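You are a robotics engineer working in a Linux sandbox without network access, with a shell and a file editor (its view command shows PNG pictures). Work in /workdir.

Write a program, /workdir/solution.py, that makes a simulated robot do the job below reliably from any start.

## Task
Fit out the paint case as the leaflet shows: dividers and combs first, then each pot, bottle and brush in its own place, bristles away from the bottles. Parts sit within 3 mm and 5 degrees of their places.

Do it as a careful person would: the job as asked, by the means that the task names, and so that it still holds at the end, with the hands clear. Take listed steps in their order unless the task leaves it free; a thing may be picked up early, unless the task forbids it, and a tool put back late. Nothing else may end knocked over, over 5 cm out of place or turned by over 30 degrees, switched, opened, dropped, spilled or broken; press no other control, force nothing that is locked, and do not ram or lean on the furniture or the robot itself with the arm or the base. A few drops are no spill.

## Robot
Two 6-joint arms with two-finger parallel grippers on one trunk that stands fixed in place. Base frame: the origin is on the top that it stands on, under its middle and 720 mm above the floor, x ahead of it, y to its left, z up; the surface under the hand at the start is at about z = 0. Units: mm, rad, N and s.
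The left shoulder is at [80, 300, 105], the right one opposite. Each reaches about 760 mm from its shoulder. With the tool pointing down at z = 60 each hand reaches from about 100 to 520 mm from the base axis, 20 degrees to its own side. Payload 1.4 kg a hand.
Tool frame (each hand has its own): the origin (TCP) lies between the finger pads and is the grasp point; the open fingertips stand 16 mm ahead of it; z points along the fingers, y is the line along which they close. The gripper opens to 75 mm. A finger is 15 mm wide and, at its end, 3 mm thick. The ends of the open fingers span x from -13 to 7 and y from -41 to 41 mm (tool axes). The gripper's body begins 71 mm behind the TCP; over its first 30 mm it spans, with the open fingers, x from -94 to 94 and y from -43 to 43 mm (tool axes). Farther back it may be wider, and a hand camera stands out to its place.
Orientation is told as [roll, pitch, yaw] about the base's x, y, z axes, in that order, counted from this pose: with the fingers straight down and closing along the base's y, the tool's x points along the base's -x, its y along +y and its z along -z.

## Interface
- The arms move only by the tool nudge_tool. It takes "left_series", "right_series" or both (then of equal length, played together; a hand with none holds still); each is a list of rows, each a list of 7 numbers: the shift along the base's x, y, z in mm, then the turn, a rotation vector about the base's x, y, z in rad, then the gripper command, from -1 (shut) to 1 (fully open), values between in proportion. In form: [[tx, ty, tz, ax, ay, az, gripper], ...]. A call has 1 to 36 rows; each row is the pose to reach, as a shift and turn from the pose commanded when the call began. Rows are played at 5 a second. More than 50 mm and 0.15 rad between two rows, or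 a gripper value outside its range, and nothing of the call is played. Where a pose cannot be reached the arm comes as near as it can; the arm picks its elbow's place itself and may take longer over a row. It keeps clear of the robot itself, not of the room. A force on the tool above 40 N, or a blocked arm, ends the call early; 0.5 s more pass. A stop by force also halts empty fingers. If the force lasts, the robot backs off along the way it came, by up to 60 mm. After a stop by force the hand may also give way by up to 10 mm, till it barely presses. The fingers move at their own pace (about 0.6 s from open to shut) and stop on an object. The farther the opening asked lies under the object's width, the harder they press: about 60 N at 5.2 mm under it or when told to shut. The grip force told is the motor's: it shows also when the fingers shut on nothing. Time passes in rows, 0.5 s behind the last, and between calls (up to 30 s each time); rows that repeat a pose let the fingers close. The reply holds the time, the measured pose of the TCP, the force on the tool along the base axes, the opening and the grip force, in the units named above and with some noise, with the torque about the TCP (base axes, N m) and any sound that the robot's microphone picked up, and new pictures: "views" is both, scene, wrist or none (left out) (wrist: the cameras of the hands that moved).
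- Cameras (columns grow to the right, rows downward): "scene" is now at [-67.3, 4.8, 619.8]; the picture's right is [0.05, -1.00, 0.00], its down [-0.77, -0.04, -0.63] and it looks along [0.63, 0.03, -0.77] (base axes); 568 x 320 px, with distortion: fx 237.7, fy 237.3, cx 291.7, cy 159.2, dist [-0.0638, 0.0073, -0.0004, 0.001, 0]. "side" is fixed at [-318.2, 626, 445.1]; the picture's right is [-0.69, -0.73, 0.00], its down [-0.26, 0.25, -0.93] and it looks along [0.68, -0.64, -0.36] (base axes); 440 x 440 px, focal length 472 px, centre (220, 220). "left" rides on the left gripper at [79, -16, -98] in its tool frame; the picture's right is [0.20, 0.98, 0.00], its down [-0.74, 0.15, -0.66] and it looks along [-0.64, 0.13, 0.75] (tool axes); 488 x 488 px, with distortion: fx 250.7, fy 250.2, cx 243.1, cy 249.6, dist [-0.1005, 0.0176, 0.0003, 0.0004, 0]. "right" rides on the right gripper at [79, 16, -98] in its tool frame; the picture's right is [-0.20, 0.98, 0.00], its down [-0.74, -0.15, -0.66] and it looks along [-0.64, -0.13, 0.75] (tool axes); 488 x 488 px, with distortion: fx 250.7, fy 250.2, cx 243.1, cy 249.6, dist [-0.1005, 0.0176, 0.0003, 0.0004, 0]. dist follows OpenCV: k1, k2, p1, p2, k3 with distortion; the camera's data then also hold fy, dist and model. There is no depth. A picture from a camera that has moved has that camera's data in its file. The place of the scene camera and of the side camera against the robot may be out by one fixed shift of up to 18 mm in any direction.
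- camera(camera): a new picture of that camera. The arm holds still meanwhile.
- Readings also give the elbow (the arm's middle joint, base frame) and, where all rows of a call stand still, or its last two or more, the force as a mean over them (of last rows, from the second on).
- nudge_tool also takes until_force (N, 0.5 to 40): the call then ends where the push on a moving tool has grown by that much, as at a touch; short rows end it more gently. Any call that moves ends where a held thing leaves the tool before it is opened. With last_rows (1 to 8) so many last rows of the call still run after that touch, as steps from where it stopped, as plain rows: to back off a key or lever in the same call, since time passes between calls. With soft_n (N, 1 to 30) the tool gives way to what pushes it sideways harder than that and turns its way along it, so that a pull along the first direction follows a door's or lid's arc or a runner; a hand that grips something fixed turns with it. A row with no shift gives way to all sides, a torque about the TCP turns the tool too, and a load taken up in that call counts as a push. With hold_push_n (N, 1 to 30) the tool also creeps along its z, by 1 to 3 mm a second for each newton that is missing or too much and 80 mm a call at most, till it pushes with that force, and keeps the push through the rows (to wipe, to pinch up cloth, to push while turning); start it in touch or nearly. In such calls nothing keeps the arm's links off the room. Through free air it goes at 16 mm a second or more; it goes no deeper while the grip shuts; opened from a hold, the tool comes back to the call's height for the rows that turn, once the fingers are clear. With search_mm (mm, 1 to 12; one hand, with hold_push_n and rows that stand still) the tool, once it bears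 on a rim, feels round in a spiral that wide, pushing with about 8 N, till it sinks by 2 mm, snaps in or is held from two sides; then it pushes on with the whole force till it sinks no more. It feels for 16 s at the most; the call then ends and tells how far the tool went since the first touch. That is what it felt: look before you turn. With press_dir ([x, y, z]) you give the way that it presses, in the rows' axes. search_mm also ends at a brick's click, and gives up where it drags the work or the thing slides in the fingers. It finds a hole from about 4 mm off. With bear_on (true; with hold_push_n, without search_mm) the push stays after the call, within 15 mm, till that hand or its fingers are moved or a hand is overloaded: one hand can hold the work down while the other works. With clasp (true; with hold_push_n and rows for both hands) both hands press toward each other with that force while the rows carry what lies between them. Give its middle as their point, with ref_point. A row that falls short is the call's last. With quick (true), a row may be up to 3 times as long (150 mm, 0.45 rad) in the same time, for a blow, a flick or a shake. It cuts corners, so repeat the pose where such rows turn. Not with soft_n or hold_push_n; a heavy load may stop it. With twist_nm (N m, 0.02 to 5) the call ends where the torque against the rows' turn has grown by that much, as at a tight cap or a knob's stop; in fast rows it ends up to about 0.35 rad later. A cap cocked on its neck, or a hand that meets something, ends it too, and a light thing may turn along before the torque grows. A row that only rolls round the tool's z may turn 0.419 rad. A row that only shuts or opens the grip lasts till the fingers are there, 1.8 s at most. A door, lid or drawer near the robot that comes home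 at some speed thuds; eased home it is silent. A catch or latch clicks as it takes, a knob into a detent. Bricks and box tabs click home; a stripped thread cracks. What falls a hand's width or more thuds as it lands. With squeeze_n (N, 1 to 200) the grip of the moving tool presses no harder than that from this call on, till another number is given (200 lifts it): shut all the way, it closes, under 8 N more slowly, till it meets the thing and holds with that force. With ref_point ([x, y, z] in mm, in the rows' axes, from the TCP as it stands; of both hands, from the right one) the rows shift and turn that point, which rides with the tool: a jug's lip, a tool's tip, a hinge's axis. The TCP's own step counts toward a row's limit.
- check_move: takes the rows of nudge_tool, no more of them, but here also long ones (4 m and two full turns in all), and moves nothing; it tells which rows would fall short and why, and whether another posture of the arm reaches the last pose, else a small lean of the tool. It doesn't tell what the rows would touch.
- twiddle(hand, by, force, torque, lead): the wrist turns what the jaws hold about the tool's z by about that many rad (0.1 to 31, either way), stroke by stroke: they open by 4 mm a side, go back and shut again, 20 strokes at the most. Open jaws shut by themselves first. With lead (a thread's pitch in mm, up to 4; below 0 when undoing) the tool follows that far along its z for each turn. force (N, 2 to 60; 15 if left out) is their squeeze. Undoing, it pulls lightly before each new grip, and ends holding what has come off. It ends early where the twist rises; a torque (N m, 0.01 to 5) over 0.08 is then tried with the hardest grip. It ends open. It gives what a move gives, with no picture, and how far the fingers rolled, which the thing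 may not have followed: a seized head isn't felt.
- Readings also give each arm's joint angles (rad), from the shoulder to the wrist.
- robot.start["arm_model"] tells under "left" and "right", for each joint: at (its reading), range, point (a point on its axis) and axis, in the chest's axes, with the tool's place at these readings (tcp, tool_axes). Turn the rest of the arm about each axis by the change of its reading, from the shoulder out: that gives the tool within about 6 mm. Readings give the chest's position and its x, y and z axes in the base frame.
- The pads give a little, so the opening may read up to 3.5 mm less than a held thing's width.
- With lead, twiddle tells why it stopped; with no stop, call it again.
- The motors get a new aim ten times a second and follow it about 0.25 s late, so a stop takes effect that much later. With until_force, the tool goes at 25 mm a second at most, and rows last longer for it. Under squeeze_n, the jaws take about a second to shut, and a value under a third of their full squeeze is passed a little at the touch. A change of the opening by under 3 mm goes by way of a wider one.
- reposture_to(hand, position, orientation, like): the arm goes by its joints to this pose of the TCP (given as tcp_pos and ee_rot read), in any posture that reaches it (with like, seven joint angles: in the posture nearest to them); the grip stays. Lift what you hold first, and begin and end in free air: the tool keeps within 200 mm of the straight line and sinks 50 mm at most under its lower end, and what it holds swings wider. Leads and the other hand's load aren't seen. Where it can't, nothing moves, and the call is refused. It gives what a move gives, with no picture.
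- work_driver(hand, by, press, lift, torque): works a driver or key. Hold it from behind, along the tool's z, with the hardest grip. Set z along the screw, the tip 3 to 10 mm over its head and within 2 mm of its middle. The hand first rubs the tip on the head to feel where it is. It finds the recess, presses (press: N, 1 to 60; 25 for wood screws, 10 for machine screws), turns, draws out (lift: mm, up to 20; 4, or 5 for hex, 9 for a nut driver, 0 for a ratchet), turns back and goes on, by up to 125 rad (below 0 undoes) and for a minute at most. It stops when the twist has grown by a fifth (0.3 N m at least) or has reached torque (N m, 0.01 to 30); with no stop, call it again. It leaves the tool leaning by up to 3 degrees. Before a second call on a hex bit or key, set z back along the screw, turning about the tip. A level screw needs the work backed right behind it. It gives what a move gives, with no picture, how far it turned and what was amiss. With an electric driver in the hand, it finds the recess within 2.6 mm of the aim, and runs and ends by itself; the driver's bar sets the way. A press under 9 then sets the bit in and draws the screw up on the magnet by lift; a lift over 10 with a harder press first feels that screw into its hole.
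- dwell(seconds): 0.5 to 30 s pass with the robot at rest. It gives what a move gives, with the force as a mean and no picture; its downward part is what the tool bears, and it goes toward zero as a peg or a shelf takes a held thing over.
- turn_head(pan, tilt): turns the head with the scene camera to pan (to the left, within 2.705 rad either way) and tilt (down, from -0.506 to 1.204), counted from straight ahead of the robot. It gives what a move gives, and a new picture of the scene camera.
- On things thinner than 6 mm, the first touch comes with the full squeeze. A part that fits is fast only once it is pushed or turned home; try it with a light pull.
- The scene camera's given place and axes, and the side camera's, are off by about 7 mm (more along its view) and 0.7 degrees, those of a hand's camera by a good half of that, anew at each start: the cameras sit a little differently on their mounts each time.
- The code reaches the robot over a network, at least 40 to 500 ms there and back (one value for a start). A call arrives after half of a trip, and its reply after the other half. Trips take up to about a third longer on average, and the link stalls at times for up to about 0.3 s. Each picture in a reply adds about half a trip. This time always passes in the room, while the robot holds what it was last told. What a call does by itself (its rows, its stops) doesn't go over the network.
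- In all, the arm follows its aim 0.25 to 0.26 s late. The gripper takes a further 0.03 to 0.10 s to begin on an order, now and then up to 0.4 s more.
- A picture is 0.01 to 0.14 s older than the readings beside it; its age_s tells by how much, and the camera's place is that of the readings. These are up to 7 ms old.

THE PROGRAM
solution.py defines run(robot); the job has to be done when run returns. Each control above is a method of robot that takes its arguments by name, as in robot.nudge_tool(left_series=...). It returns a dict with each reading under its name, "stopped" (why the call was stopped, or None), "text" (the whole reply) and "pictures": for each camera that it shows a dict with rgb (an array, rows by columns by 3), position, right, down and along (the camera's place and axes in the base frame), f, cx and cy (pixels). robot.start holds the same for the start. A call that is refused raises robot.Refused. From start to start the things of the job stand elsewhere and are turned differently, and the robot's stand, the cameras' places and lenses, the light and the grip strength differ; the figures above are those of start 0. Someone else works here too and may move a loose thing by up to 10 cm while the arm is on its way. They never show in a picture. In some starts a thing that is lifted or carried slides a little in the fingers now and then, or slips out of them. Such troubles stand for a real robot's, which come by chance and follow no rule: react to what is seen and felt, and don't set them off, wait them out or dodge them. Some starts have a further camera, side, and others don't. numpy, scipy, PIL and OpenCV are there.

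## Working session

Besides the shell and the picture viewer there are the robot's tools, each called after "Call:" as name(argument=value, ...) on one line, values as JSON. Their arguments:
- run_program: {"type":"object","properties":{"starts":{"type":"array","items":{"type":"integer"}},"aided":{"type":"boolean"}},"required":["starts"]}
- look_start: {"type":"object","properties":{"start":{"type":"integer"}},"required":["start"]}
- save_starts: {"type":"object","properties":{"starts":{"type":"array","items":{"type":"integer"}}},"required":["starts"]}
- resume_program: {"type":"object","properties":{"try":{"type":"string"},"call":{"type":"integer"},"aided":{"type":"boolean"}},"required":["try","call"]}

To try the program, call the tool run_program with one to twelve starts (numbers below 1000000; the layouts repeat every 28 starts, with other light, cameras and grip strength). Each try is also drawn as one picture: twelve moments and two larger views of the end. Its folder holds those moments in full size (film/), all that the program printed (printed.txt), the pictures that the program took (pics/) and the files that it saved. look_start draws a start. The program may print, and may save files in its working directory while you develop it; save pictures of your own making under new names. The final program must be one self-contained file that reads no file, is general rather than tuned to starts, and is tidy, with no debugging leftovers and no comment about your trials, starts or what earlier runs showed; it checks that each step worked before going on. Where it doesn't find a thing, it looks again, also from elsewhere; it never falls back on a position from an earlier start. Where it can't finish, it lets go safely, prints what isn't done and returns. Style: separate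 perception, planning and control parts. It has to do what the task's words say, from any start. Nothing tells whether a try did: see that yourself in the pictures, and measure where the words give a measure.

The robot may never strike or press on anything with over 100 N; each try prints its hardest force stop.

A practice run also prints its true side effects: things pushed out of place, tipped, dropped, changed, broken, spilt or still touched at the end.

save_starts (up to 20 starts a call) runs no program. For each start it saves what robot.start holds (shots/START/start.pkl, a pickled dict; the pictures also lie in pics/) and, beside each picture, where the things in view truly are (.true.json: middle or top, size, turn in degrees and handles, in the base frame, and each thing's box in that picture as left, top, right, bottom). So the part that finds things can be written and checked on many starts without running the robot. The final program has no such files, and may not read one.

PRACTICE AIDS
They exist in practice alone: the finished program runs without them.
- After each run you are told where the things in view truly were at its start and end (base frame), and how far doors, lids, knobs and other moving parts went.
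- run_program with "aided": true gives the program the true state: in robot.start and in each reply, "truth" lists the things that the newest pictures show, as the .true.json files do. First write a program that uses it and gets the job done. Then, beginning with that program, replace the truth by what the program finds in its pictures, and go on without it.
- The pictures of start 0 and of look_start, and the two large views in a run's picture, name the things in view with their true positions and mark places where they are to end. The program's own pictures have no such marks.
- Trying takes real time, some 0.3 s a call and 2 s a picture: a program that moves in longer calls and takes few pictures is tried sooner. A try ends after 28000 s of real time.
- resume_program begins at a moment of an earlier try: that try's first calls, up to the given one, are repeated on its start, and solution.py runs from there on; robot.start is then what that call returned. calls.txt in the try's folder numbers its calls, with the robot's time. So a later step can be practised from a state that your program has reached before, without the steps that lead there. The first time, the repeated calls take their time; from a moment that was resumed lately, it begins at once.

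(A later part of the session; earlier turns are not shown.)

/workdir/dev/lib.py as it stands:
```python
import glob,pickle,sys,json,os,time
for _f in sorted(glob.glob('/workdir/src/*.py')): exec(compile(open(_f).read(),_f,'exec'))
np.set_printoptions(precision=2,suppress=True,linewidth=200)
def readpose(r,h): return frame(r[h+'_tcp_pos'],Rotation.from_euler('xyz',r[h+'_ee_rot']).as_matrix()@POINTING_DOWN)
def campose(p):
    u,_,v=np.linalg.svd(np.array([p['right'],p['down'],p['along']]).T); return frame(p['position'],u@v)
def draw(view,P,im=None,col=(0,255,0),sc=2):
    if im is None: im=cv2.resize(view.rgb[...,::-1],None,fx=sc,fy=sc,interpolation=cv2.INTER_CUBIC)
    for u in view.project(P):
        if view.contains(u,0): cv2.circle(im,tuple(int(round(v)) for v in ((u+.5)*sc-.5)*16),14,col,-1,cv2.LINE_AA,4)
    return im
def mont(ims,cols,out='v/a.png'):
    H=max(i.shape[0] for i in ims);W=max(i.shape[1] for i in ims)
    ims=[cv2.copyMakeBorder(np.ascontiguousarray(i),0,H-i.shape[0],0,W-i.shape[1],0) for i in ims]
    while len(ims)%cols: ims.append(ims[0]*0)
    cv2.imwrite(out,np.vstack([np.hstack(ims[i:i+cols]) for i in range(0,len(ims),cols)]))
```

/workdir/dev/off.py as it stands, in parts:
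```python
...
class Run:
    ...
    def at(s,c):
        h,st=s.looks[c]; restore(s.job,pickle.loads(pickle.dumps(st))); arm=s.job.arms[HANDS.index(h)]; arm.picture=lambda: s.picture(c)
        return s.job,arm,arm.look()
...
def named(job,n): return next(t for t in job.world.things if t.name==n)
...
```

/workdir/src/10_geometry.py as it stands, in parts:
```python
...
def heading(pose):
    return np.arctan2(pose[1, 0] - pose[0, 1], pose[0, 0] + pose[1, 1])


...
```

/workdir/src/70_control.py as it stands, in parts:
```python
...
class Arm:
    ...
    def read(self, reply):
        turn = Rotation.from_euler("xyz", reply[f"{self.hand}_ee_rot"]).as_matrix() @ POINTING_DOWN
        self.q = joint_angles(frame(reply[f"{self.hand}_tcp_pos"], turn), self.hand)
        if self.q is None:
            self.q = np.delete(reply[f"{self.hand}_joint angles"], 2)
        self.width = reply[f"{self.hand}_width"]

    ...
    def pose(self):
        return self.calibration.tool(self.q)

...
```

```bash
cd /workdir; d=runs/034_start12; awk '$1>=108 && $1<=267' $d/log.txt | cut -c1-200; sed -n 108,150p $d/calls.txt | cut -c1-200
```

```text
108   locate ['divider rack'] e0.86 c0.91 s1.95 sh1.00 [-17.35  -6.58  -0.88   0.18  -0.06  -2.51] 1.0s
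108   locate ['divider rack'] e0.82 c0.92 s1.96 sh1.00 [-0.67  3.08 -0.9  -0.18  0.1   1.07] 0.7s
108   locate ['divider rack'] e0.67 c0.58 s1.35 sh0.83 [-3.08 -1.74 -1.29  0.21  0.21  0.97] 0.8s
108   locate ['divider rack'] e0.71 c0.72 s1.61 sh0.93 [-4.11  2.31 -1.08 -0.1   0.16  1.03] 0.7s
108   locate ['divider rack'] e0.33 c0.64 s1.03 sh1.00 [  9.26 -10.43   0.42  -0.02   0.02 -23.33] 0.8s
108 checkpoint prepared wall 436
108 plan long divider left 0.64 False [67.5   0.   28.    0.47 -0.    3.11]
112   locate ['stand'] e0.89 c0.85 s1.79 sh0.62 [-3.61  3.6   1.55  0.46  0.17 -0.49] 0.7s
112   locate ['long divider'] e0.84 c0.71 s1.40 sh0.36 [-0.08  0.19 -0.14  0.33  0.02 -0.05] 0.4s
114 at grip [ 0.03 -0.17  0.23  0.02 -0.02  0.01]
115 width 3.90 [ 0.14 -0.06  0.23  0.02 -0.02  0.01]
120 TROUBLE long divider the left arm fell short
124 TROUBLE long divider the left arm fell short
138   locate ['long divider'] e0.91 c0.73 s0.94 sh0.25 [ -1.19   0.06 -11.77   0.07  -5.44  -0.17] 0.6s
138   locate ['long divider'] e0.66 c0.72 s0.73 sh0.25 [-2.62  0.06 -1.07 -0.02 -0.33 -0.11] 0.2s
138   locate ['long divider'] e0.92 c0.72 s0.94 sh0.25 [ -1.18   0.06 -11.82   0.07  -5.46  -0.17] 0.4s
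138   locate ['long divider'] e0.91 c0.72 s0.97 sh0.25 [-0.13  0.07 -0.25  0.06 -0.04 -0.05] 0.4s
139 TROUBLE long divider something is in the left hand's way
145 TROUBLE long divider the left arm fell short
154   locate ['long divider'] e0.88 c0.69 s0.89 sh0.25 [-0.96 -0.1   0.34 -0.09  0.87 -0.05] 0.5s
180 plan long divider right 0.31 False [22.5   0.   28.    0.47 -0.    3.11]
186 TROUBLE long divider the left arm fell short
208 plan long divider right 0.31 False [22.5   0.   28.    0.47 -0.    3.11]
214   locate ['long divider'] e0.74 c0.80 s1.38 sh0.52 [-0.95 -2.56  3.11 -0.12 -0.04  0.46] 0.6s
217 at grip [-0.56  0.78  0.59  0.03  0.03 -0.07]
218 width 4.20 [-0.36  0.58  0.6   0.03  0.03 -0.07]
222   locate ['long divider'] e0.91 c0.67 s0.89 sh0.28 [-7.05 -0.01  0.37 -0.02  0.8  -0.33] 0.6s
222   locate ['long divider'] e0.72 c0.68 s0.72 sh0.29 [-0.45  0.01 -0.21  0.01  0.21 -0.4 ] 0.2s
222   locate ['long divider'] e0.91 c0.68 s0.88 sh0.28 [-7.02  0.    0.25 -0.02  0.73 -0.33] 0.3s
222   locate ['long divider'] e0.87 c0.68 s0.88 sh0.28 [ 0.44  0.09 -0.44 -0.   -0.5  -0.11] 0.5s
222   locate ['case'] e0.48 c0.59 s0.79 sh0.69 [15.72 10.15 -1.29  0.91 -0.36  2.42] 0.8s
222   locate ['case'] e0.23 c0.51 s0.59 sh0.85 [ 0.39  0.64 -0.38  0.31 -0.38  0.29] 0.8s
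222   locate ['case'] e0.49 c0.44 s0.65 sh0.69 [12.14 -6.18  0.97 -0.22 -0.07 12.99] 0.8s
222   locate ['case'] e0.27 c0.52 s0.58 sh0.81 [ 2.53 -8.94 -0.83 -0.6   0.06  0.69] 0.6s
222   locate ['case'] e0.20 c0.51 s0.53 sh0.84 [ 0.06 -0.41 -0.26  0.08  0.44  0.28] 0.7s
225   locate ['long divider'] e0.89 c0.59 s0.90 sh0.28 [ 0.25  0.07 -0.32 -0.02 -0.31 -0.08] 0.7s
225   locate ['case'] e0.48 c0.55 s0.81 sh0.68 [ 8.53  8.92 -0.92  0.58  0.08  2.7 ] 0.8s
225   locate ['case'] e0.27 c0.52 s0.60 sh0.82 [ 5.44 -0.83 -0.59  0.2  -0.37 -1.76] 0.9s
225   locate ['case'] e0.94 c0.48 s1.25 sh0.73 [ 8.51  7.56  0.51  0.24 -0.17  3.83] 0.8s
225   locate ['case'] e0.27 c0.56 s0.67 sh0.84 [-3.91 -1.8  -0.41 -0.4   0.19  6.75] 0.9s
225   locate ['case'] e0.24 c0.57 s0.62 sh0.83 [ 9.7  -8.82  1.71 -0.33  0.02 -0.81] 0.9s
225 TROUBLE long divider the right arm can't reach
236   locate ['long divider'] e0.94 c0.75 s0.98 sh0.28 [ 0.19  0.    0.16  0.1  -0.18 -0.03] 0.7s
240 plan long divider right 0.79 False [-22.5   0.   28.    0.   -0.6   0. ]
243   locate ['long divider'] e0.83 c0.63 s1.55 sh0.56 [-0.02 -0.07 -0.54 -0.01 -0.19 -0.25] 0.7s
245 at grip [ 1.24  0.27 -0.11  0.24 -0.01 -0.01]
246 width 4.10 [ 1.76  0.26  0.46  0.22 -0.26  0.06]
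251   locate ['long divider'] e0.85 c0.68 s0.84 sh0.33 [ 0.18  0.26  0.5  -0.09 -0.09 -0.5 ] 0.7s
251   locate ['case'] e0.91 c0.50 s1.19 sh0.55 [-1.83  2.63 -0.05  0.16 -0.2   0.16] 0.7s
251 checkpoint lined up long divider wall 727
252   over [-0.63 -0.07 -1.84]
255   locate ['long divider'] e0.86 c0.46 s0.87 sh0.33 [ 0.04 -0.03  0.09 -0.02  0.01  0.01] 0.6s
255   step 0 [-0.43  0.41  0.8 ] slack 3.50 [ 0.03 -0.09  0.22]
258   locate ['long divider'] e0.84 c0.59 s0.85 sh0.33 [-0.12 -0.02 -0.13 -0.07  0.15 -0.05] 0.8s
258   step 1 [ 0.88 -0.44  4.2 ] slack 6 [ 0.06 -0.41 -0.04]
261   locate ['long divider'] e0.93 c0.54 s0.94 sh0.32 [-0.3  -0.03 -0.05 -0.12  0.17 -0.07] 0.7s
261   step 2 [ 0.42 -2.    0.64] slack 6 [-0.08 -0.35 -0.04]
262   home 0.73 [ 1.09 -1.65  0.73  0.01 -0.19 -0.29]
267   locate ['case'] e0.92 c0.50 s1.34 sh0.80 [ 0.14 -0.47  0.07  0.05  0.04  0.06] 1.2s
267   locate ['long divider'] e0.93 c0.53 s1.23 sh0.61 [-0.93 -0.46  0.67 -1.11  0.41 -0.35] 0.3s
267   measured long divider [ 0.17 -0.82  0.67 -0.41 -1.11 -0.35]
267 inspected long divider [ 0.17 -0.82  0.67 -0.41 -1.11 -0.35]
267 checkpoint done long divider wall 775
267 RESULT long divider True
267 plan short divider 1 left 1.56 False [ 3.   0.  29.   0.  -0.3  0. ]
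108 305.2 s camera
109 315.2 s nudge_tool
110 317.2 s nudge_tool
111 318.5 s dwell
112 318.7 s camera
113 320.2 s check_move
114 323.8 s nudge_tool
115 325.2 s nudge_tool
116 326.8 s nudge_tool
117 329.5 s nudge_tool
118 330.7 s nudge_tool
119 331.9 s nudge_tool
120 333.1 s nudge_tool
121 334.7 s nudge_tool
122 335.8 s nudge_tool
123 337.1 s nudge_tool
124 338.2 s nudge_tool
125 339.3 s check_move
126 339.6 s check_move
127 339.9 s check_move
128 340.1 s check_move
129 340.4 s check_move
130 340.7 s check_move
131 341.0 s check_move
132 341.3 s check_move
133 341.6 s check_move
134 341.9 s check_move
135 344.8 s nudge_tool
136 346.8 s nudge_tool
137 348.0 s dwell
138 348.3 s camera
139 352.6 s nudge_tool
140 356.6 s nudge_tool
141 360.1 s nudge_tool
142 361.6 s nudge_tool
143 362.8 s nudge_tool
144 364.0 s nudge_tool
145 365.2 s nudge_tool
146 367.8 s nudge_tool
147 368.8 s check_move
148 369.1 s check_move
149 369.3 s check_move
150 369.6 s check_move
```

```bash
cd /workdir; d=runs/034_start12; awk '$1>=340 && $1<=470' $d/log.txt | cut -c1-200; cat $d/printed.txt | head -50; cat dev/off.py | head -70
```

```text
340 plan short divider 1 left 0.83 False [ 3.   0.  29.   0.  -0.3  0. ]
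343   locate ['short divider 1'] e0.83 c0.88 s2.02 sh0.99 [-0.94 -0.13  0.81 -0.24  0.09  0.06] 0.7s
343   locate ['short divider 1'] e0.83 c0.88 s2.03 sh0.99 [-0.25 -0.08  0.19 -0.14  0.2   0.02] 0.3s
343   locate ['short divider 1'] e0.78 c0.84 s1.95 sh0.99 [-0.07 -0.02 -0.09 -0.17 -0.14  0.01] 0.3s
343   locate ['short divider 1'] e0.79 c0.87 s2.00 sh0.98 [ 0.07  0.03 -0.09  0.17  0.19 -0.07] 0.3s
343   locate ['short divider 1'] e0.82 c0.86 s2.03 sh0.99 [ 0.19  0.1   0.15  0.18 -0.17  0.01] 0.3s
343 sight short divider 1 True 0.82 2.03 0.99 [  0.01  -0.     1.   203.73  95.28   0.96]
390 plan short divider 1 left 1.23 True [ 3.    0.   29.    0.    0.    3.14]
393   locate ['short divider 1'] e0.80 c0.92 s2.00 sh0.94 [ 0.29  1.02  0.53  0.22 -0.12 -0.24] 0.6s
393   locate ['short divider 1'] e0.79 c0.91 s2.01 sh0.93 [ 0.34  0.12  0.31  0.19 -0.4   0.03] 0.3s
393   locate ['short divider 1'] e0.76 c0.90 s1.96 sh0.92 [ 0.09  0.04 -0.09  0.11  0.51 -0.16] 0.3s
393   locate ['short divider 1'] e0.75 c0.88 s1.93 sh0.95 [-0.11 -0.01 -0.19 -0.16 -0.44 -0.04] 0.3s
393   locate ['short divider 1'] e0.79 c0.92 s2.02 sh0.96 [-0.39 -0.08  0.28 -0.13  0.47  0.05] 0.3s
393 sight short divider 1 True 0.79 2.02 0.96 [  0.01  -0.01   1.   202.67  95.74   0.8 ]
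405 plan short divider 1 left 0.83 False [ 3.   0.  29.   0.  -0.3  0. ]
408   locate ['short divider 1'] e0.82 c0.87 s2.00 sh1.00 [ 0.72  0.92  0.54 -0.32  0.08  0.17] 0.6s
408   locate ['short divider 1'] e0.82 c0.86 s2.00 sh1.00 [-0.16 -0.08  0.06 -0.18  0.16  0.02] 0.3s
408   locate ['short divider 1'] e0.75 c0.85 s1.94 sh1.00 [-0.03 -0.04  0.01 -0.26 -0.13  0.  ] 0.3s
408   locate ['short divider 1'] e0.78 c0.85 s1.97 sh1.00 [ 0.02  0.04  0.06  0.24  0.2  -0.06] 0.3s
408   locate ['short divider 1'] e0.80 c0.86 s2.01 sh1.00 [ 0.12  0.13  0.07  0.26 -0.12  0.01] 0.3s
408 sight short divider 1 True 0.80 2.01 1.00 [  0.01  -0.     1.   203.65  95.11   0.61]
461 plan short divider 1 left 1.21 True [ 3.    0.   29.    0.    0.    3.14]
464   locate ['short divider 1'] e0.75 c0.92 s1.97 sh0.93 [ 0.18  1.06  0.81  0.21 -0.11 -0.16] 0.6s
464   locate ['short divider 1'] e0.85 c0.91 s2.00 sh0.99 [ 0.1  -2.64  0.12 -4.97 -0.21  0.09] 0.3s
464   locate ['short divider 1'] e0.77 c0.91 s1.94 sh0.91 [ 0.11  0.03 -0.19  0.17  0.35 -0.11] 0.3s
464   locate ['short divider 1'] e0.82 c0.90 s1.94 sh0.99 [-0.01 -0.06 -0.03  4.98 -0.23 -0.08] 0.3s
464   locate ['short divider 1'] e0.81 c0.92 s2.00 sh0.95 [-0.31 -0.13  0.35 -0.19  0.32 -0.  ] 0.3s
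464 sight short divider 1 True 0.85 2.00 0.99 [ -0.08  -0.02   1.   205.33  95.57   0.93]
466 at grip [-1.19 -0.71 -0.03  0.18 -0.02 -0.15]
467 width 4.20 [-1.14 -0.59 -0.02  0.04  0.19 -0.04]
Try 1: the left arm fell short.
Try 2: the left arm fell short.
Try 3: something is in the left hand's way.
Try 4: the left arm fell short.
Try 5: the left arm fell short.
Try 6: the right arm can't reach.
Try 1: injected slip.
The short divider 1 slipped out of the fingers.
Try 2: the left arm fell short.
Try 1: injected slip.
The short divider 2 slipped out of the fingers.
Try 2: the short divider 2 is out of reach.
Try 3: the short divider 2 is out of reach.
Try 1: injected slip.
The comb 1 slipped out of the fingers.
Try 2: the comb 1 is out of reach.
Try 3: the comb 1 is out of reach.
Not done: short divider 2, short divider 3, short divider 4, short divider 5, comb 1, comb 2, red pot, orange pot, yellow pot, green pot, blue pot, purple pot, brown bottle, oil bottle, black brush, blue brush, green brush, red brush.
calls 951 wall 1817
# offline replay helpers
exec(open('dev/lib.py').read())
OFFLINE=True; exec(open('dev/hooks.py').read()); locate=_locate; Arm.look=_look
def note(*a): pass
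class Dummy:
    Refused=Exception
    def __init__(s,start): s.start=start
class Run:
    def __init__(s,name):
        s.dir=sorted(glob.glob('/workdir/runs/'+name+'*'),key=len)[0] if not os.path.isdir('/workdir/runs/'+name) else '/workdir/runs/'+name
        s.L=pickle.load(open(s.dir+'/log.pkl','rb')); s.R={c:r for c,n,k,r in s.L['replies']}; s.K={c:(n,k) for c,n,k,r in s.L['replies']}
        s.shots=[c for c,n,kw,r in s.L['replies'] if r['pictures'] and n!='start']
        s.files=sorted((f for f in glob.glob(s.dir+'/pics/*.png') if not f.split('/')[-1].startswith('000_')),key=lambda f:int(f.split('/')[-1].split('_')[0]))[-len(s.shots):]
        s.looks={c:(h,st) for c,h,st in s.L['looks']}
        s.job=Job(Dummy(pickle.load(open('/workdir/shots/0/start.pkl','rb')))); JOB[0]=s.job
    def picture(s,c):
        p=dict(next(iter(s.R[c]['pictures'].values()))); p['rgb']=np.ascontiguousarray(cv2.imread(s.files[s.shots.index(c)])[...,::-1]); return p
    def at(s,c):
        h,st=s.looks[c]; restore(s.job,pickle.loads(pickle.dumps(st))); arm=s.job.arms[HANDS.index(h)]; arm.picture=lambda: s.picture(c)
        return s.job,arm,arm.look()
    def q(s,c,h):
        while h+'_tcp_pos' not in s.R[c]: c-=1
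        return joint_angles(readpose(s.R[c],h),h)
def state(run,tag):
    "the job at the checkpoint with that tag"
    d='/workdir/runs/'+run
    c=[l.split()[0] for l in open(d+'/log.txt') if 'checkpoint '+tag in l][-1]
    job=Job(Dummy(pickle.load(open('/workdir/shots/0/start.pkl','rb')))); JOB[0]=job; restore(job,d+'/state_%s.pkl'%c); return job
def named(job,n): return next(t for t in job.world.things if t.name==n)
def culprit(room,q):
    joints = chain(q, room.arm.hand)[1]
    links = np.vstack([np.linspace(joints[2], joints[3], 5), joints[4]])
    points = np.vstack([apply(room.arm.calibration.tool(q), room.points), links]); radii = np.r_[room.radii, [42.0] * len(links)]
    out=[((points[:,2]-radii).min(),'table',int((points[:,2]-radii).argmin()))]
    names={id(t.shape):t.name for t in JOB[0].world.things}|{id(TRUNK):'trunk',id(WALL):'wall'}
    for shape,back in room.solids:
        own=shape is SHOULDER[room.arm.hand]
        d=shape.distance(apply(back,points))-radii
        if own: d=d[:-len(links)]
        out.append((d.min(),names.get(id(shape),'own shoulder' if own else 'other arm'),int(d.argmin())))
    d,n,i=min(out); return '%.1f %s %s'%(d,n,'cam' if i<4 else 'link' if i>=len(room.points) else room.points[i].round())
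```

```bash
cd /workdir; export OMP_NUM_THREADS=1 OPENBLAS_NUM_THREADS=1; cat > /tmp/a.py <<'E'
exec(open('dev/off.py').read())
r=Run('034_start12')
for c in list(range(113,126))+list(range(343,362)):
    n,k=r.K[c]; R=r.R[c]
    print(c,n,R.get('left_tcp_pos'),R.get('left_ee_rot'),R.get('left_contact_force'),R.get('left_width'), np.array(R.get('left_joint angles',[])))
    if 'left_series' in k: print('    last row',np.array(k['left_series'][-1]),len(k['left_series']))
    if c in (117,118,344,345,346): print(R['text'][:1500])
E
python /tmp/a.py
```

```text
113 check_move None None None None []
    last row [ -3.13 -18.99 -56.31  -0.03  -0.03  -0.04  -0.49] 18
114 nudge_tool [170.0, 35.6, 31.6] [-0.037, -0.248, -1.656] [-0.2, -0.1, -1.2] 18.4 [ 1.16  0.08  0.    2.11  0.75  1.42 -0.48]
    last row [ -3.4  -20.43 -58.86  -0.01   0.02  -0.01  -0.49] 14
115 nudge_tool [170.1, 35.7, 31.6] [-0.037, -0.248, -1.656] [0.4, 0.1, -0.7] 3.9 [ 1.16  0.08  0.    2.11  0.75  1.42 -0.48]
    last row [ 0.  0.  0.  0.  0.  0. -1.] 2
116 nudge_tool [170.2, 37.0, 55.6] [-0.04, -0.242, -1.653] [-1.1, 0.7, -0.1] 3.9 [ 1.16  0.05  0.    2.04  0.86  1.42 -0.48]
    last row [ 0.55 -0.81 28.68 -0.01 -0.    0.   -1.  ] 4
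117 nudge_tool [355.3, 54.0, 112.7] [-0.255, -0.362, -1.604] [-9.1, -1.0, 2.4] 4.6 [ 0.6   0.56  0.    1.15  1.46  1.13 -1.06]
    last row [242.76  38.89  39.68  -0.01   0.02   0.06  -1.  ] 9
time: 329.5
left_tcp_pos: [355.3, 54.0, 112.7]
left_ee_rot: [-0.255, -0.362, -1.604]
left_contact_force: [-9.1, -1.0, 2.4]
left_ft_torque: [-0.59, 0.6, -0.78]
left_width: 4.6
left_grasp_force: 60.3
left_joint angles: [0.6, 0.562, 0.0, 1.154, 1.457, 1.133, -1.056]
left_elbow: [192.5, 208.8, 328.8]
right_tcp_pos: [-159.1, -603.3, 135.2]
right_ee_rot: [0.004, -0.101, -2.194]
right_contact_force: [0.5, 0.9, 0.3]
right_ft_torque: [0.03, -0.01, 0.03]
right_width: 74.8
right_grasp_force: 0.0
right_joint angles: [-2.199, 0.492, 0.0, 1.155, 1.393, 1.566, -0.003]
right_elbow: [-23.2, -418.0, 337.9]
left joints allow a turn about the tool's z of: [0.873, -3.142]
chest position: [0.1, -0.0, 105.1]
chest axes: [[1.0, 0.0, 0.0], [0.0, 1.0, 0.0], [0.0, 0.0, 1.0]]
head pan, tilt: [0.0, 1.002]
118 nudge_tool [355.8, 54.5, 112.8] [-0.253, -0.361, -1.602] [-8.8, -1.6, 3.2] 4.6 [ 0.6   0.56  0.    1.15  1.46  1.13 -1.06]
    last row [ 0.  0.  0.  0.  0.  0. -1.] 2
time: 330.7
left_tcp_pos: [355.8, 54.5, 112.8]
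left_ee_rot: [-0.253, -0.361, -1.602]
left_contact_force: [-8.8, -1.6, 3.2]
left_mean force: [-8.08, -0.91, 3.19]
left_ft_torque: [-0.62, 0.64, -0.84]
left_width: 4.6
left_grasp_force: 60.3
left_joint angles: [0.599, 0.562, 0.0, 1.152, 1.457, 1.133, -1.056]
left_elbow: [193.8, 206.5, 325.9]
right_tcp_pos: [-159.1, -603.3, 135.2]
right_ee_rot: [0.004, -0.101, -2.196]
right_contact_force: [0.2, 0.8, -0.4]
right_mean force: [0.41, -0.03, 0.06]
right_ft_torque: [0.0, 0.01, 0.02]
right_width: 74.8
right_grasp_force: 0.1
right_joint angles: [-2.199, 0.492, 0.0, 1.155, 1.393, 1.566, -0.003]
right_elbow: [-23.2, -418.0, 337.9]
left joints allow a turn about the tool's z of: [0.873, -3.142]
chest position: [0.1, -0.0, 105.1]
chest axes: [[1.0, 0.0, 0.0], [0.0, 1.0, 0.0], [0.0, 0.0, 1.0]]
head pan, tilt: [0.0, 1.002]
119 nudge_tool [356.2, 55.0, 112.5] [-0.253, -0.361, -1.601] [-7.6, -1.2, 2.9] 4.9 [ 0.6   0.56  0.    1.15  1.46  1.13 -1.06]
    last row [ 0.  0.  0.  0.  0.  0. -1.] 2
120 nudge_tool [357.0, 55.3, 112.6] [-0.253, -0.363, -1.602] [-8.7, -0.6, 3.3] 4.9 [ 0.6   0.56  0.    1.15  1.46  1.13 -1.06]
    last row [ 0.  0.  0.  0.  0.  0. -1.] 2
121 nudge_tool [469.4, 79.2, 98.9] [0.167, -0.248, -1.587] [-2.0, 0.3, 1.5] 3.9 [ 0.53  0.61  0.    1.13  1.13  1.44 -1.02]
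    last row [ 56.25  18.52 -12.74   0.09  -0.2    0.08  -1.  ] 3
122 nudge_tool [469.5, 79.3, 99.0] [0.167, -0.248, -1.587] [-1.4, 0.8, 1.0] 3.9 [ 0.53  0.61  0.    1.13  1.13  1.44 -1.02]
    last row [ 0.  0.  0.  0.  0.  0. -1.] 2
123 nudge_tool [469.6, 79.3, 99.0] [0.167, -0.248, -1.587] [-0.1, -0.5, 1.2] 3.9 [ 0.53  0.61  0.    1.13  1.13  1.44 -1.02]
    last row [ 0.  0.  0.  0.  0.  0. -1.] 2
124 nudge_tool [469.6, 79.4, 99.0] [0.167, -0.248, -1.587] [-0.2, -0.8, 0.2] 3.9 [ 0.53  0.61  0.    1.13  1.13  1.44 -1.02]
    last row [ 0.  0.  0.  0.  0.  0. -1.] 2
125 check_move None None None None []
    last row [-252.66   -4.86  -76.16    0.04    0.18    0.13   -1.  ] 18
343 camera None None None None []
344 check_move None None None None []
    last row [  3.4  -12.29 -56.11   0.2    0.03   0.    -0.49] 18
every row is in reach
345 check_move None None None None []
right hand would fall short: row 9, 10, 11, 12, 13, 14, 15, 16, 17, 18 (row 9: joint 6 at its end (1 is at the shoulder); short by 95.0 mm and 3.473 rad; no clear posture reaches the last pose from here; it does with the tool turned by [0.122, -0.506, -0.07] rad about the base axes)
346 check_move None None None None []
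    last row [  4.   -12.57 -54.32   0.35   0.04  -0.    -0.49] 18
every row is in reach
347 check_move None None None None []
    last row [  2.93 -12.37 -57.92   0.05   0.01   0.01  -0.49] 18
348 check_move None None None None []
349 check_move None None None None []
    last row [  2.62 -12.84 -59.67  -0.1   -0.     0.02  -0.49] 18
350 check_move None None None None []
351 check_move None None None None []
    last row [  4.93 -13.46 -52.07   0.55   0.06  -0.01  -0.49] 18
352 check_move None None None None []
    last row [  0.16 -11.34 -59.96  -0.3   -0.07   0.02  -0.49] 18
353 check_move None None None None []
354 check_move None None None None []
    last row [  2.26 -12.36 -61.63  -0.45  -0.11  -0.01  -0.49] 18
355 check_move None None None None []
356 check_move None None None None []
    last row [  2.54 -13.82 -63.03  -0.6   -0.13  -0.    -0.49] 18
357 check_move None None None None []
358 check_move None None None None []
    last row [  3.4  -12.29 -56.11   0.2    0.03   0.    -0.49] 18
359 check_move None None None None []
360 check_move None None None None []
    last row [  4.   -12.57 -54.32   0.35   0.04  -0.    -0.49] 18
361 check_move None None None None []
    last row [  2.93 -12.37 -57.92   0.05   0.01   0.01  -0.49] 18
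```

```bash
cd /workdir; diff -u src_bak5/70_control.py src/70_control.py; sed -n 343,392p runs/034_start12/calls.txt | awk '{print $4}' | uniq -c
```

```text
--- src_bak5/70_control.py	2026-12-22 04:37:49.208625401 +0000
+++ src/70_control.py	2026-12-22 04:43:36.996559521 +0000
@@ -48,6 +48,9 @@
     def pose(self):
         return self.calibration.tool(self.q)
 
+    def solids(self, q, opening):
+        return arm_solids(self.hand, q, self.calibration.tool(q), opening)
+
     def joints(self, tool):
         q = self.calibration.joints(tool)
         if joint_margin(q) < 0.01:
@@ -74,11 +77,12 @@
                 self.aim = self.q + self.sag
                 raise Trouble(f"the {self.hand} arm was stopped: {reply['stopped'] or 'out of reach'}")
 
-    def admits(self, tool):
-        """Asks the robot whether the tool can go straight to a pose and shake there, clear of the body."""
-        aims = self.line([tool], 12)
-        aims = np.vstack([aims, aims[-1] + np.outer((1.5, -1.5), self.swing(aims[-1]))])
-        return "fall short" not in self.robot.check_move(**self.series(aims))["text"]
+    def admits(self, start, end):
+        """Asks the robot whether the arm could go from one posture to another and shake there, clear of the body."""
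+        lead_in = np.linspace(self.q, start, 10)
+        aims = np.vstack([lead_in, np.linspace(start, end, 6), end + np.outer((1.5, -1.5), self.swing(end))]) + self.sag
+        short = re.search(r"fall short: row ([\d, ]+)", self.robot.check_move(**self.series(aims))["text"])
+        return not short or int(short[1].split(",")[-1]) <= len(lead_in)
 
     def swing(self, aim):
         """A shake of all the joints that moves the fingertips as little as can be."""
      1 camera
     47 check_move
      1 nudge_tool
      1 dwell
```

```bash
cd /workdir; export OMP_NUM_THREADS=1 OPENBLAS_NUM_THREADS=1; cat > /tmp/a.py <<'E'
exec(open('dev/off.py').read())
r=Run('034_start12')
for c in (112,116,117,120,121,138,154):
    R=r.R[c]
    print(c)
    for t in R.get('truth',[]):
        if 'case' in t['name'] or 'long' in t['name'] or 'comb' in t['name']: print('   ',{k:v for k,v in t.items() if k not in('box','boxes')})
job,arm,view=r.at(112)
w=job.world
for t in w.things:
    if t.known: print(t.name, t.pose[:3,3], heading(t.pose)*57.3)
print(np.array(r.K[117][1]['left_series']))
E
python /tmp/a.py
```

```text
112
    {'name': 'wooden paint case', 'centre': [371.0, 0.0, 22.0], 'size': [290.0, 190.0, 44.0], 'yaw': -90.0, 'tilt': 0, 'foot_top_z': [0.0, 44.0]}
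    {'name': 'long divider', 'centre': [156.0, -43.0, 20.0], 'size': [278.0, 5.0, 30.0], 'yaw': -93.0, 'tilt': 0, 'foot_top_z': [5.0, 35.0]}
    {'name': 'brush comb', 'centre': [253.0, 9.0, 15.0], 'size': [12.0, 96.0, 30.0], 'yaw': -1.0, 'tilt': 0, 'foot_top_z': [0.0, 30.0]}
    {'name': 'brush comb', 'centre': [42.0, -103.0, 15.0], 'size': [12.0, 96.0, 30.0], 'yaw': -9.0, 'tilt': 0, 'foot_top_z': [0.0, 30.0]}
116
    {'name': 'wooden paint case', 'centre': [371.0, 0.0, 22.0], 'size': [290.0, 190.0, 44.0], 'yaw': -90.0, 'tilt': 0, 'foot_top_z': [0.0, 44.0]}
    {'name': 'long divider', 'centre': [155.0, -42.0, 44.0], 'size': [278.0, 5.0, 30.0], 'yaw': -93.0, 'tilt': 0, 'foot_top_z': [28.0, 59.0]}
    {'name': 'brush comb', 'centre': [253.0, 9.0, 15.0], 'size': [12.0, 96.0, 30.0], 'yaw': -1.0, 'tilt': 0, 'foot_top_z': [0.0, 30.0]}
    {'name': 'brush comb', 'centre': [42.0, -103.0, 15.0], 'size': [12.0, 96.0, 30.0], 'yaw': -9.0, 'tilt': 0, 'foot_top_z': [0.0, 30.0]}
117
    {'name': 'wooden paint case', 'centre': [406.0, 9.0, 22.0], 'size': [290.0, 190.0, 44.0], 'yaw': -87.0, 'tilt': 0, 'foot_top_z': [0.0, 44.0]}
    {'name': 'long divider', 'centre': [329.0, -18.0, 77.0], 'size': [278.0, 5.0, 30.0], 'yaw': -103.0, 'tilt': 21, 'foot_top_z': [22.0, 132.0]}
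    {'name': 'brush comb', 'centre': [253.0, 9.0, 15.0], 'size': [12.0, 96.0, 30.0], 'yaw': -1.0, 'tilt': 0, 'foot_top_z': [0.0, 30.0]}
    {'name': 'brush comb', 'centre': [42.0, -103.0, 15.0], 'size': [12.0, 96.0, 30.0], 'yaw': -9.0, 'tilt': 0, 'foot_top_z': [0.0, 30.0]}
120
    {'name': 'wooden paint case', 'centre': [406.0, 9.0, 22.0], 'size': [290.0, 190.0, 44.0], 'yaw': -87.0, 'tilt': 0, 'foot_top_z': [0.0, 44.0]}
    {'name': 'long divider', 'centre': [331.0, -16.0, 78.0], 'size': [278.0, 5.0, 30.0], 'yaw': -103.0, 'tilt': 21, 'foot_top_z': [24.0, 131.0]}
    {'name': 'brush comb', 'centre': [253.0, 9.0, 15.0], 'size': [12.0, 96.0, 30.0], 'yaw': -1.0, 'tilt': 0, 'foot_top_z': [0.0, 30.0]}
    {'name': 'brush comb', 'centre': [42.0, -103.0, 15.0], 'size': [12.0, 96.0, 30.0], 'yaw': -9.0, 'tilt': 0, 'foot_top_z': [0.0, 30.0]}
121
    {'name': 'wooden paint case', 'centre': [406.0, 9.0, 22.0], 'size': [290.0, 190.0, 44.0], 'yaw': -87.0, 'tilt': 0, 'foot_top_z': [0.0, 44.0]}
    {'name': 'long divider', 'centre': [474.0, 3.0, 77.0], 'size': [278.0, 5.0, 30.0], 'yaw': -85.0, 'tilt': 14, 'foot_top_z': [44.0, 110.0]}
    {'name': 'brush comb', 'centre': [253.0, 9.0, 15.0], 'size': [12.0, 96.0, 30.0], 'yaw': -1.0, 'tilt': 0, 'foot_top_z': [0.0, 30.0]}
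    {'name': 'brush comb', 'centre': [42.0, -103.0, 15.0], 'size': [12.0, 96.0, 30.0], 'yaw': -9.0, 'tilt': 0, 'foot_top_z': [0.0, 30.0]}
138
    {'name': 'wooden paint case', 'centre': [406.0, 9.0, 22.0], 'size': [290.0, 190.0, 44.0], 'yaw': -87.0, 'tilt': 0, 'foot_top_z': [0.0, 44.0]}
    {'name': 'long divider', 'centre': [470.0, 200.0, 29.0], 'size': [278.0, 5.0, 30.0], 'yaw': 3.0, 'tilt': 6, 'foot_top_z': [0.0, 58.0]}
    {'name': 'brush comb', 'centre': [253.0, 9.0, 15.0], 'size': [12.0, 96.0, 30.0], 'yaw': -1.0, 'tilt': 0, 'foot_top_z': [0.0, 30.0]}
    {'name': 'brush comb', 'centre': [42.0, -103.0, 15.0], 'size': [12.0, 96.0, 30.0], 'yaw': -9.0, 'tilt': 0, 'foot_top_z': [0.0, 30.0]}
154
    {'name': 'wooden paint case', 'centre': [406.0, 9.0, 22.0], 'size': [290.0, 190.0, 44.0], 'yaw': -87.0, 'tilt': 0, 'foot_top_z': [0.0, 44.0]}
    {'name': 'long divider', 'centre': [191.0, -5.0, 41.0], 'size': [278.0, 5.0, 30.0], 'yaw': -70.0, 'tilt': 2, 'foot_top_z': [23.0, 59.0]}
    {'name': 'brush comb', 'centre': [253.0, 9.0, 15.0], 'size': [12.0, 96.0, 30.0], 'yaw': -1.0, 'tilt': 0, 'foot_top_z': [0.0, 30.0]}
    {'name': 'brush comb', 'centre': [42.0, -103.0, 15.0], 'size': [12.0, 96.0, 30.0], 'yaw': -9.0, 'tilt': 0, 'foot_top_z': [0.0, 30.0]}
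case [373.82  -1.28   0.  ] -0.19773661952875043
leaflet [541.55 -93.02   0.  ] 1.7053667368103491
divider rack [481.86 300.67  -0.9 ] -7.253146363159125
stand [159.44 -43.11   2.33] 86.64393559527998
brush rack [253.23 274.45  -0.99] 112.04726643724868
long divider [159.42 -43.13   7.33] 86.64393559527998
short divider 1 [490.93 372.08   4.32] -7.253146363159125
short divider 2 [486.39 336.37   4.21] -7.253146363159125
short divider 3 [481.85 300.65   4.1 ] -7.253146363159125
short divider 4 [477.3  264.94   3.99] -7.253146363159125
short divider 5 [472.76 229.23   3.88] -7.253146363159125
comb 1 [256.04   9.03   2.49] 88.89045041821832
comb 2 [  40.13 -101.19    2.52] 81.79465475058319
red pot [ 293.11 -350.22   -2.96] -0.00010408042210278693
orange pot [ 228.31 -182.79   -0.32] -1.5054467160079262e-05
yellow pot [ 204.86 -407.81   -1.43] 0.00016386559108512149
green pot [ 170.16 -245.12   -1.04] 0.00010683574837710242
blue pot [ 162.43 -330.69   -1.66] -0.00035248583901378085
purple pot [ 340.92 -289.51   -2.21] -8.488386085142419e-06
brown bottle [ 272.06 -261.03   -3.4 ] 6.256900860096158e-05
oil bottle [ 461.59 -212.02   -1.99] 1.908431215949856e-05
black brush [235.44 270.2   18.96] 112.04726643724868
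blue brush [302.18 297.21  19.26] 112.04726643724868
green brush [202.07 256.69  18.8 ] 112.04726643724868
red brush [268.81 283.7   19.11] 112.04726643724868
[[  9.02  -3.54  22.68  -0.07  -0.03   0.    -1.  ]
 [ 33.77  -8.55  35.56  -0.07  -0.04   0.01  -1.  ]
 [ 67.99 -11.75  41.51  -0.06  -0.04   0.02  -1.  ]
 [103.38 -10.78  45.31  -0.04  -0.03   0.03  -1.  ]
 [139.28  -5.34  46.98  -0.03  -0.02   0.04  -1.  ]
 [174.98   4.74  46.56  -0.02  -0.01   0.05  -1.  ]
 [209.73  19.51  44.1   -0.01   0.     0.05  -1.  ]
 [234.7   33.62  40.96  -0.01   0.01   0.06  -1.  ]
 [242.76  38.89  39.68  -0.01   0.02   0.06  -1.  ]]
```

View /workdir/runs/034_start12/film.png

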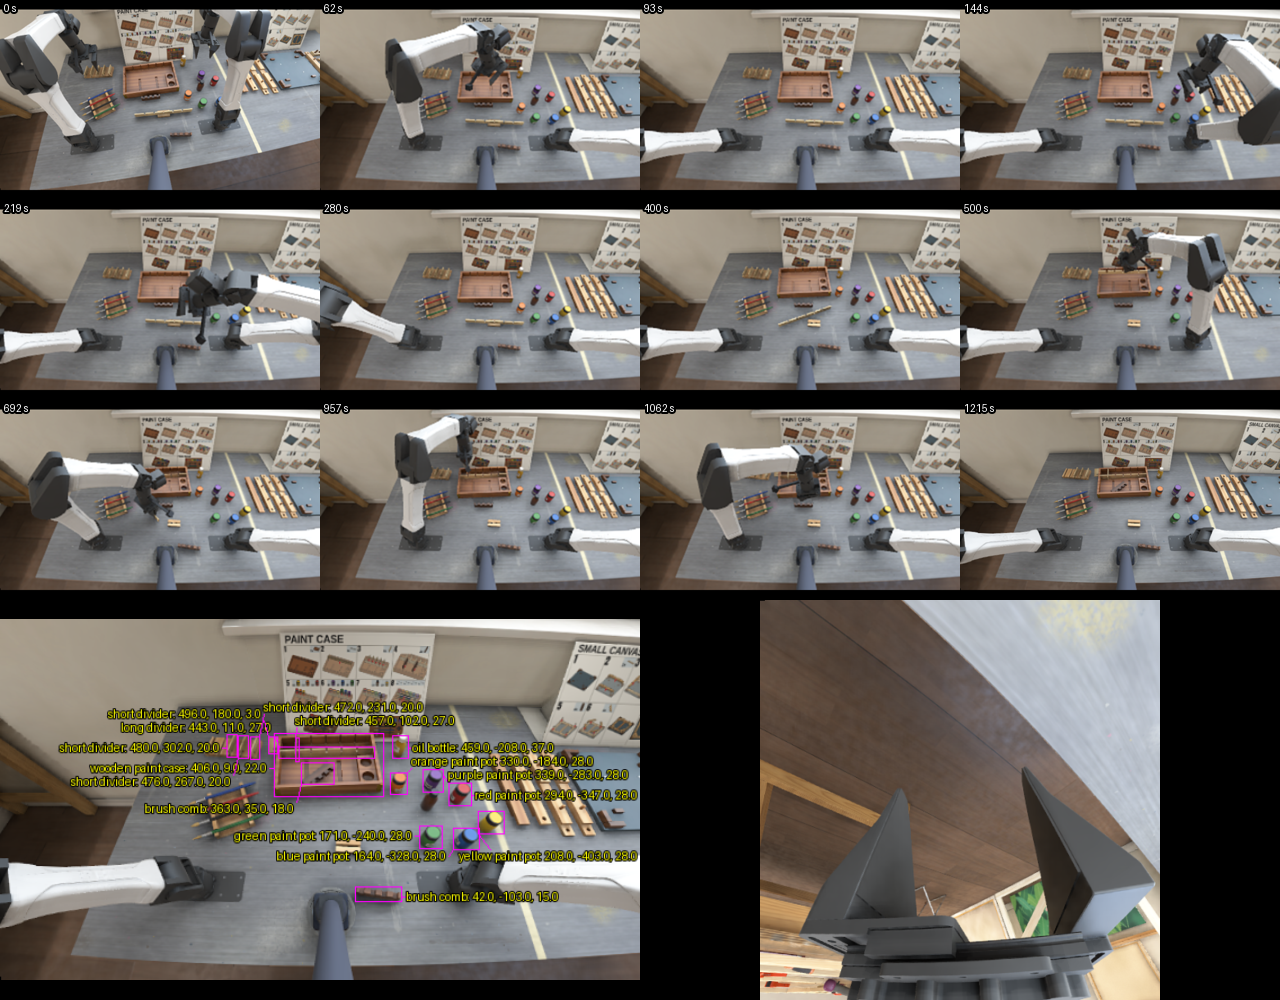

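```bash
cd /workdir; export OMP_NUM_THREADS=1 OPENBLAS_NUM_THREADS=1; cat > /tmp/a.py <<'E'
exec(open('dev/off.py').read())
r=Run('034_start12')
last={}
for c in range(100,300):
    R=r.R.get(c,{})
    for t in R.get('truth',[]):
        if 'pot' in t['name'] or 'case' in t['name'] or 'bottle' in t['name']:
            if t['name'] not in last or np.abs(np.array(last[t['name']])-t['centre']).max()>1.5: print(c,t['name'],t['centre'],t['tilt'])
            last[t['name']]=t['centre']
job,arm,view=r.at(138)
w=job.world; p=named(job,'long divider')
print(p.seat)
E
python /tmp/a.py; grep -n "orange" runs/034_start12/log.txt | head; cat dev/stat.py | head -40
```

```text
100 wooden paint case [371.0, 0.0, 22.0] 0
100 red paint pot [294.0, -347.0, 28.0] 0
100 orange paint pot [227.0, -180.0, 28.0] 0
100 yellow paint pot [208.0, -403.0, 28.0] 0
100 green paint pot [171.0, -240.0, 28.0] 0
100 blue paint pot [164.0, -328.0, 28.0] 0
100 purple paint pot [339.0, -283.0, 28.0] 0
100 oil bottle [459.0, -208.0, 37.0] 0
117 wooden paint case [406.0, 9.0, 22.0] 0
117 orange paint pot [330.0, -184.0, 28.0] 0
[[  0.96  -0.    -0.3  -56.11]
 [ -0.    -1.     0.    -0.03]
 [ -0.3    0.    -0.96  46.88]
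 [  0.     0.     0.     1.  ]]
7:5 found orange pot [ 242.28 -185.98   -0.62] 0.89 1.54
56:70   locate ['orange pot'] e0.80 c0.31 s1.60 sh1.00 [-6.43  1.27 -0.32 -0.04  0.06  0.  ] 0.7s
57:70   locate ['orange pot'] e0.78 c0.32 s1.58 sh1.00 [ 7.53 -4.63 -0.18 -0.01  0.07  0.  ] 0.4s
58:70   locate ['orange pot'] e0.78 c0.33 s1.56 sh1.00 [-16.39   3.19  -0.44  -0.04   0.04   0.  ] 0.4s
59:70   locate ['orange pot'] e0.37 c0.20 s0.77 sh1.00 [ 3.53  2.59 -1.22 -0.06  0.03 -0.  ] 0.4s
60:70   locate ['orange pot'] e0.39 c0.21 s0.47 sh0.67 [19.15 -1.63  4.48 -0.07  0.15 -0.  ] 0.4s
# python dev/stat.py run : per kind, tries per step and inspection errors
import sys,glob,re,collections,numpy as np
np.set_printoptions(precision=1,suppress=True,linewidth=200)
S=collections.defaultdict(list); I=collections.defaultdict(list); H=collections.defaultdict(list)
for d in sorted(glob.glob('/workdir/runs/'+sys.argv[1]+'_*')):
    kind=None; seq=''
    for l in open(d+'/log.txt'):
        m=re.match(r'\d+ checkpoint lined up (.*) wall',l)
        if m: n=m[1]; kind=[k for k in ('long','short','comb','pot','bottle','brush') if k in n][0]; seq=''
        m=re.match(r'\d+ +step (\d)',l)
        if m: seq+=m[1]
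        m=re.match(r'\d+ +home (\S+)',l)
        if m: S[kind].append(seq+('!' if float(m[1])>6 else '')); H[kind].append(float(m[1]))
        if "doesn't go in" in l: S[kind].append(seq+'X')
        m=re.match(r'\d+ inspected .* \[(.*)\]',l)
        if m: I[kind].append([float(x) for x in m[1].split()])
        if 'inspected' in l and 'unseen' in l: S[kind].append('unseen')
for k in S:
    print(k,dict(collections.Counter(S[k]).most_common())); a=np.array(I[k]); print('   home',np.percentile(H[k],[5,50,95]),'insp mean',a.mean(0),'sd',a.std(0),'n>2.6',(np.linalg.norm(a[:,:3],axis=1)>2.6).sum(),'of',len(a))
```

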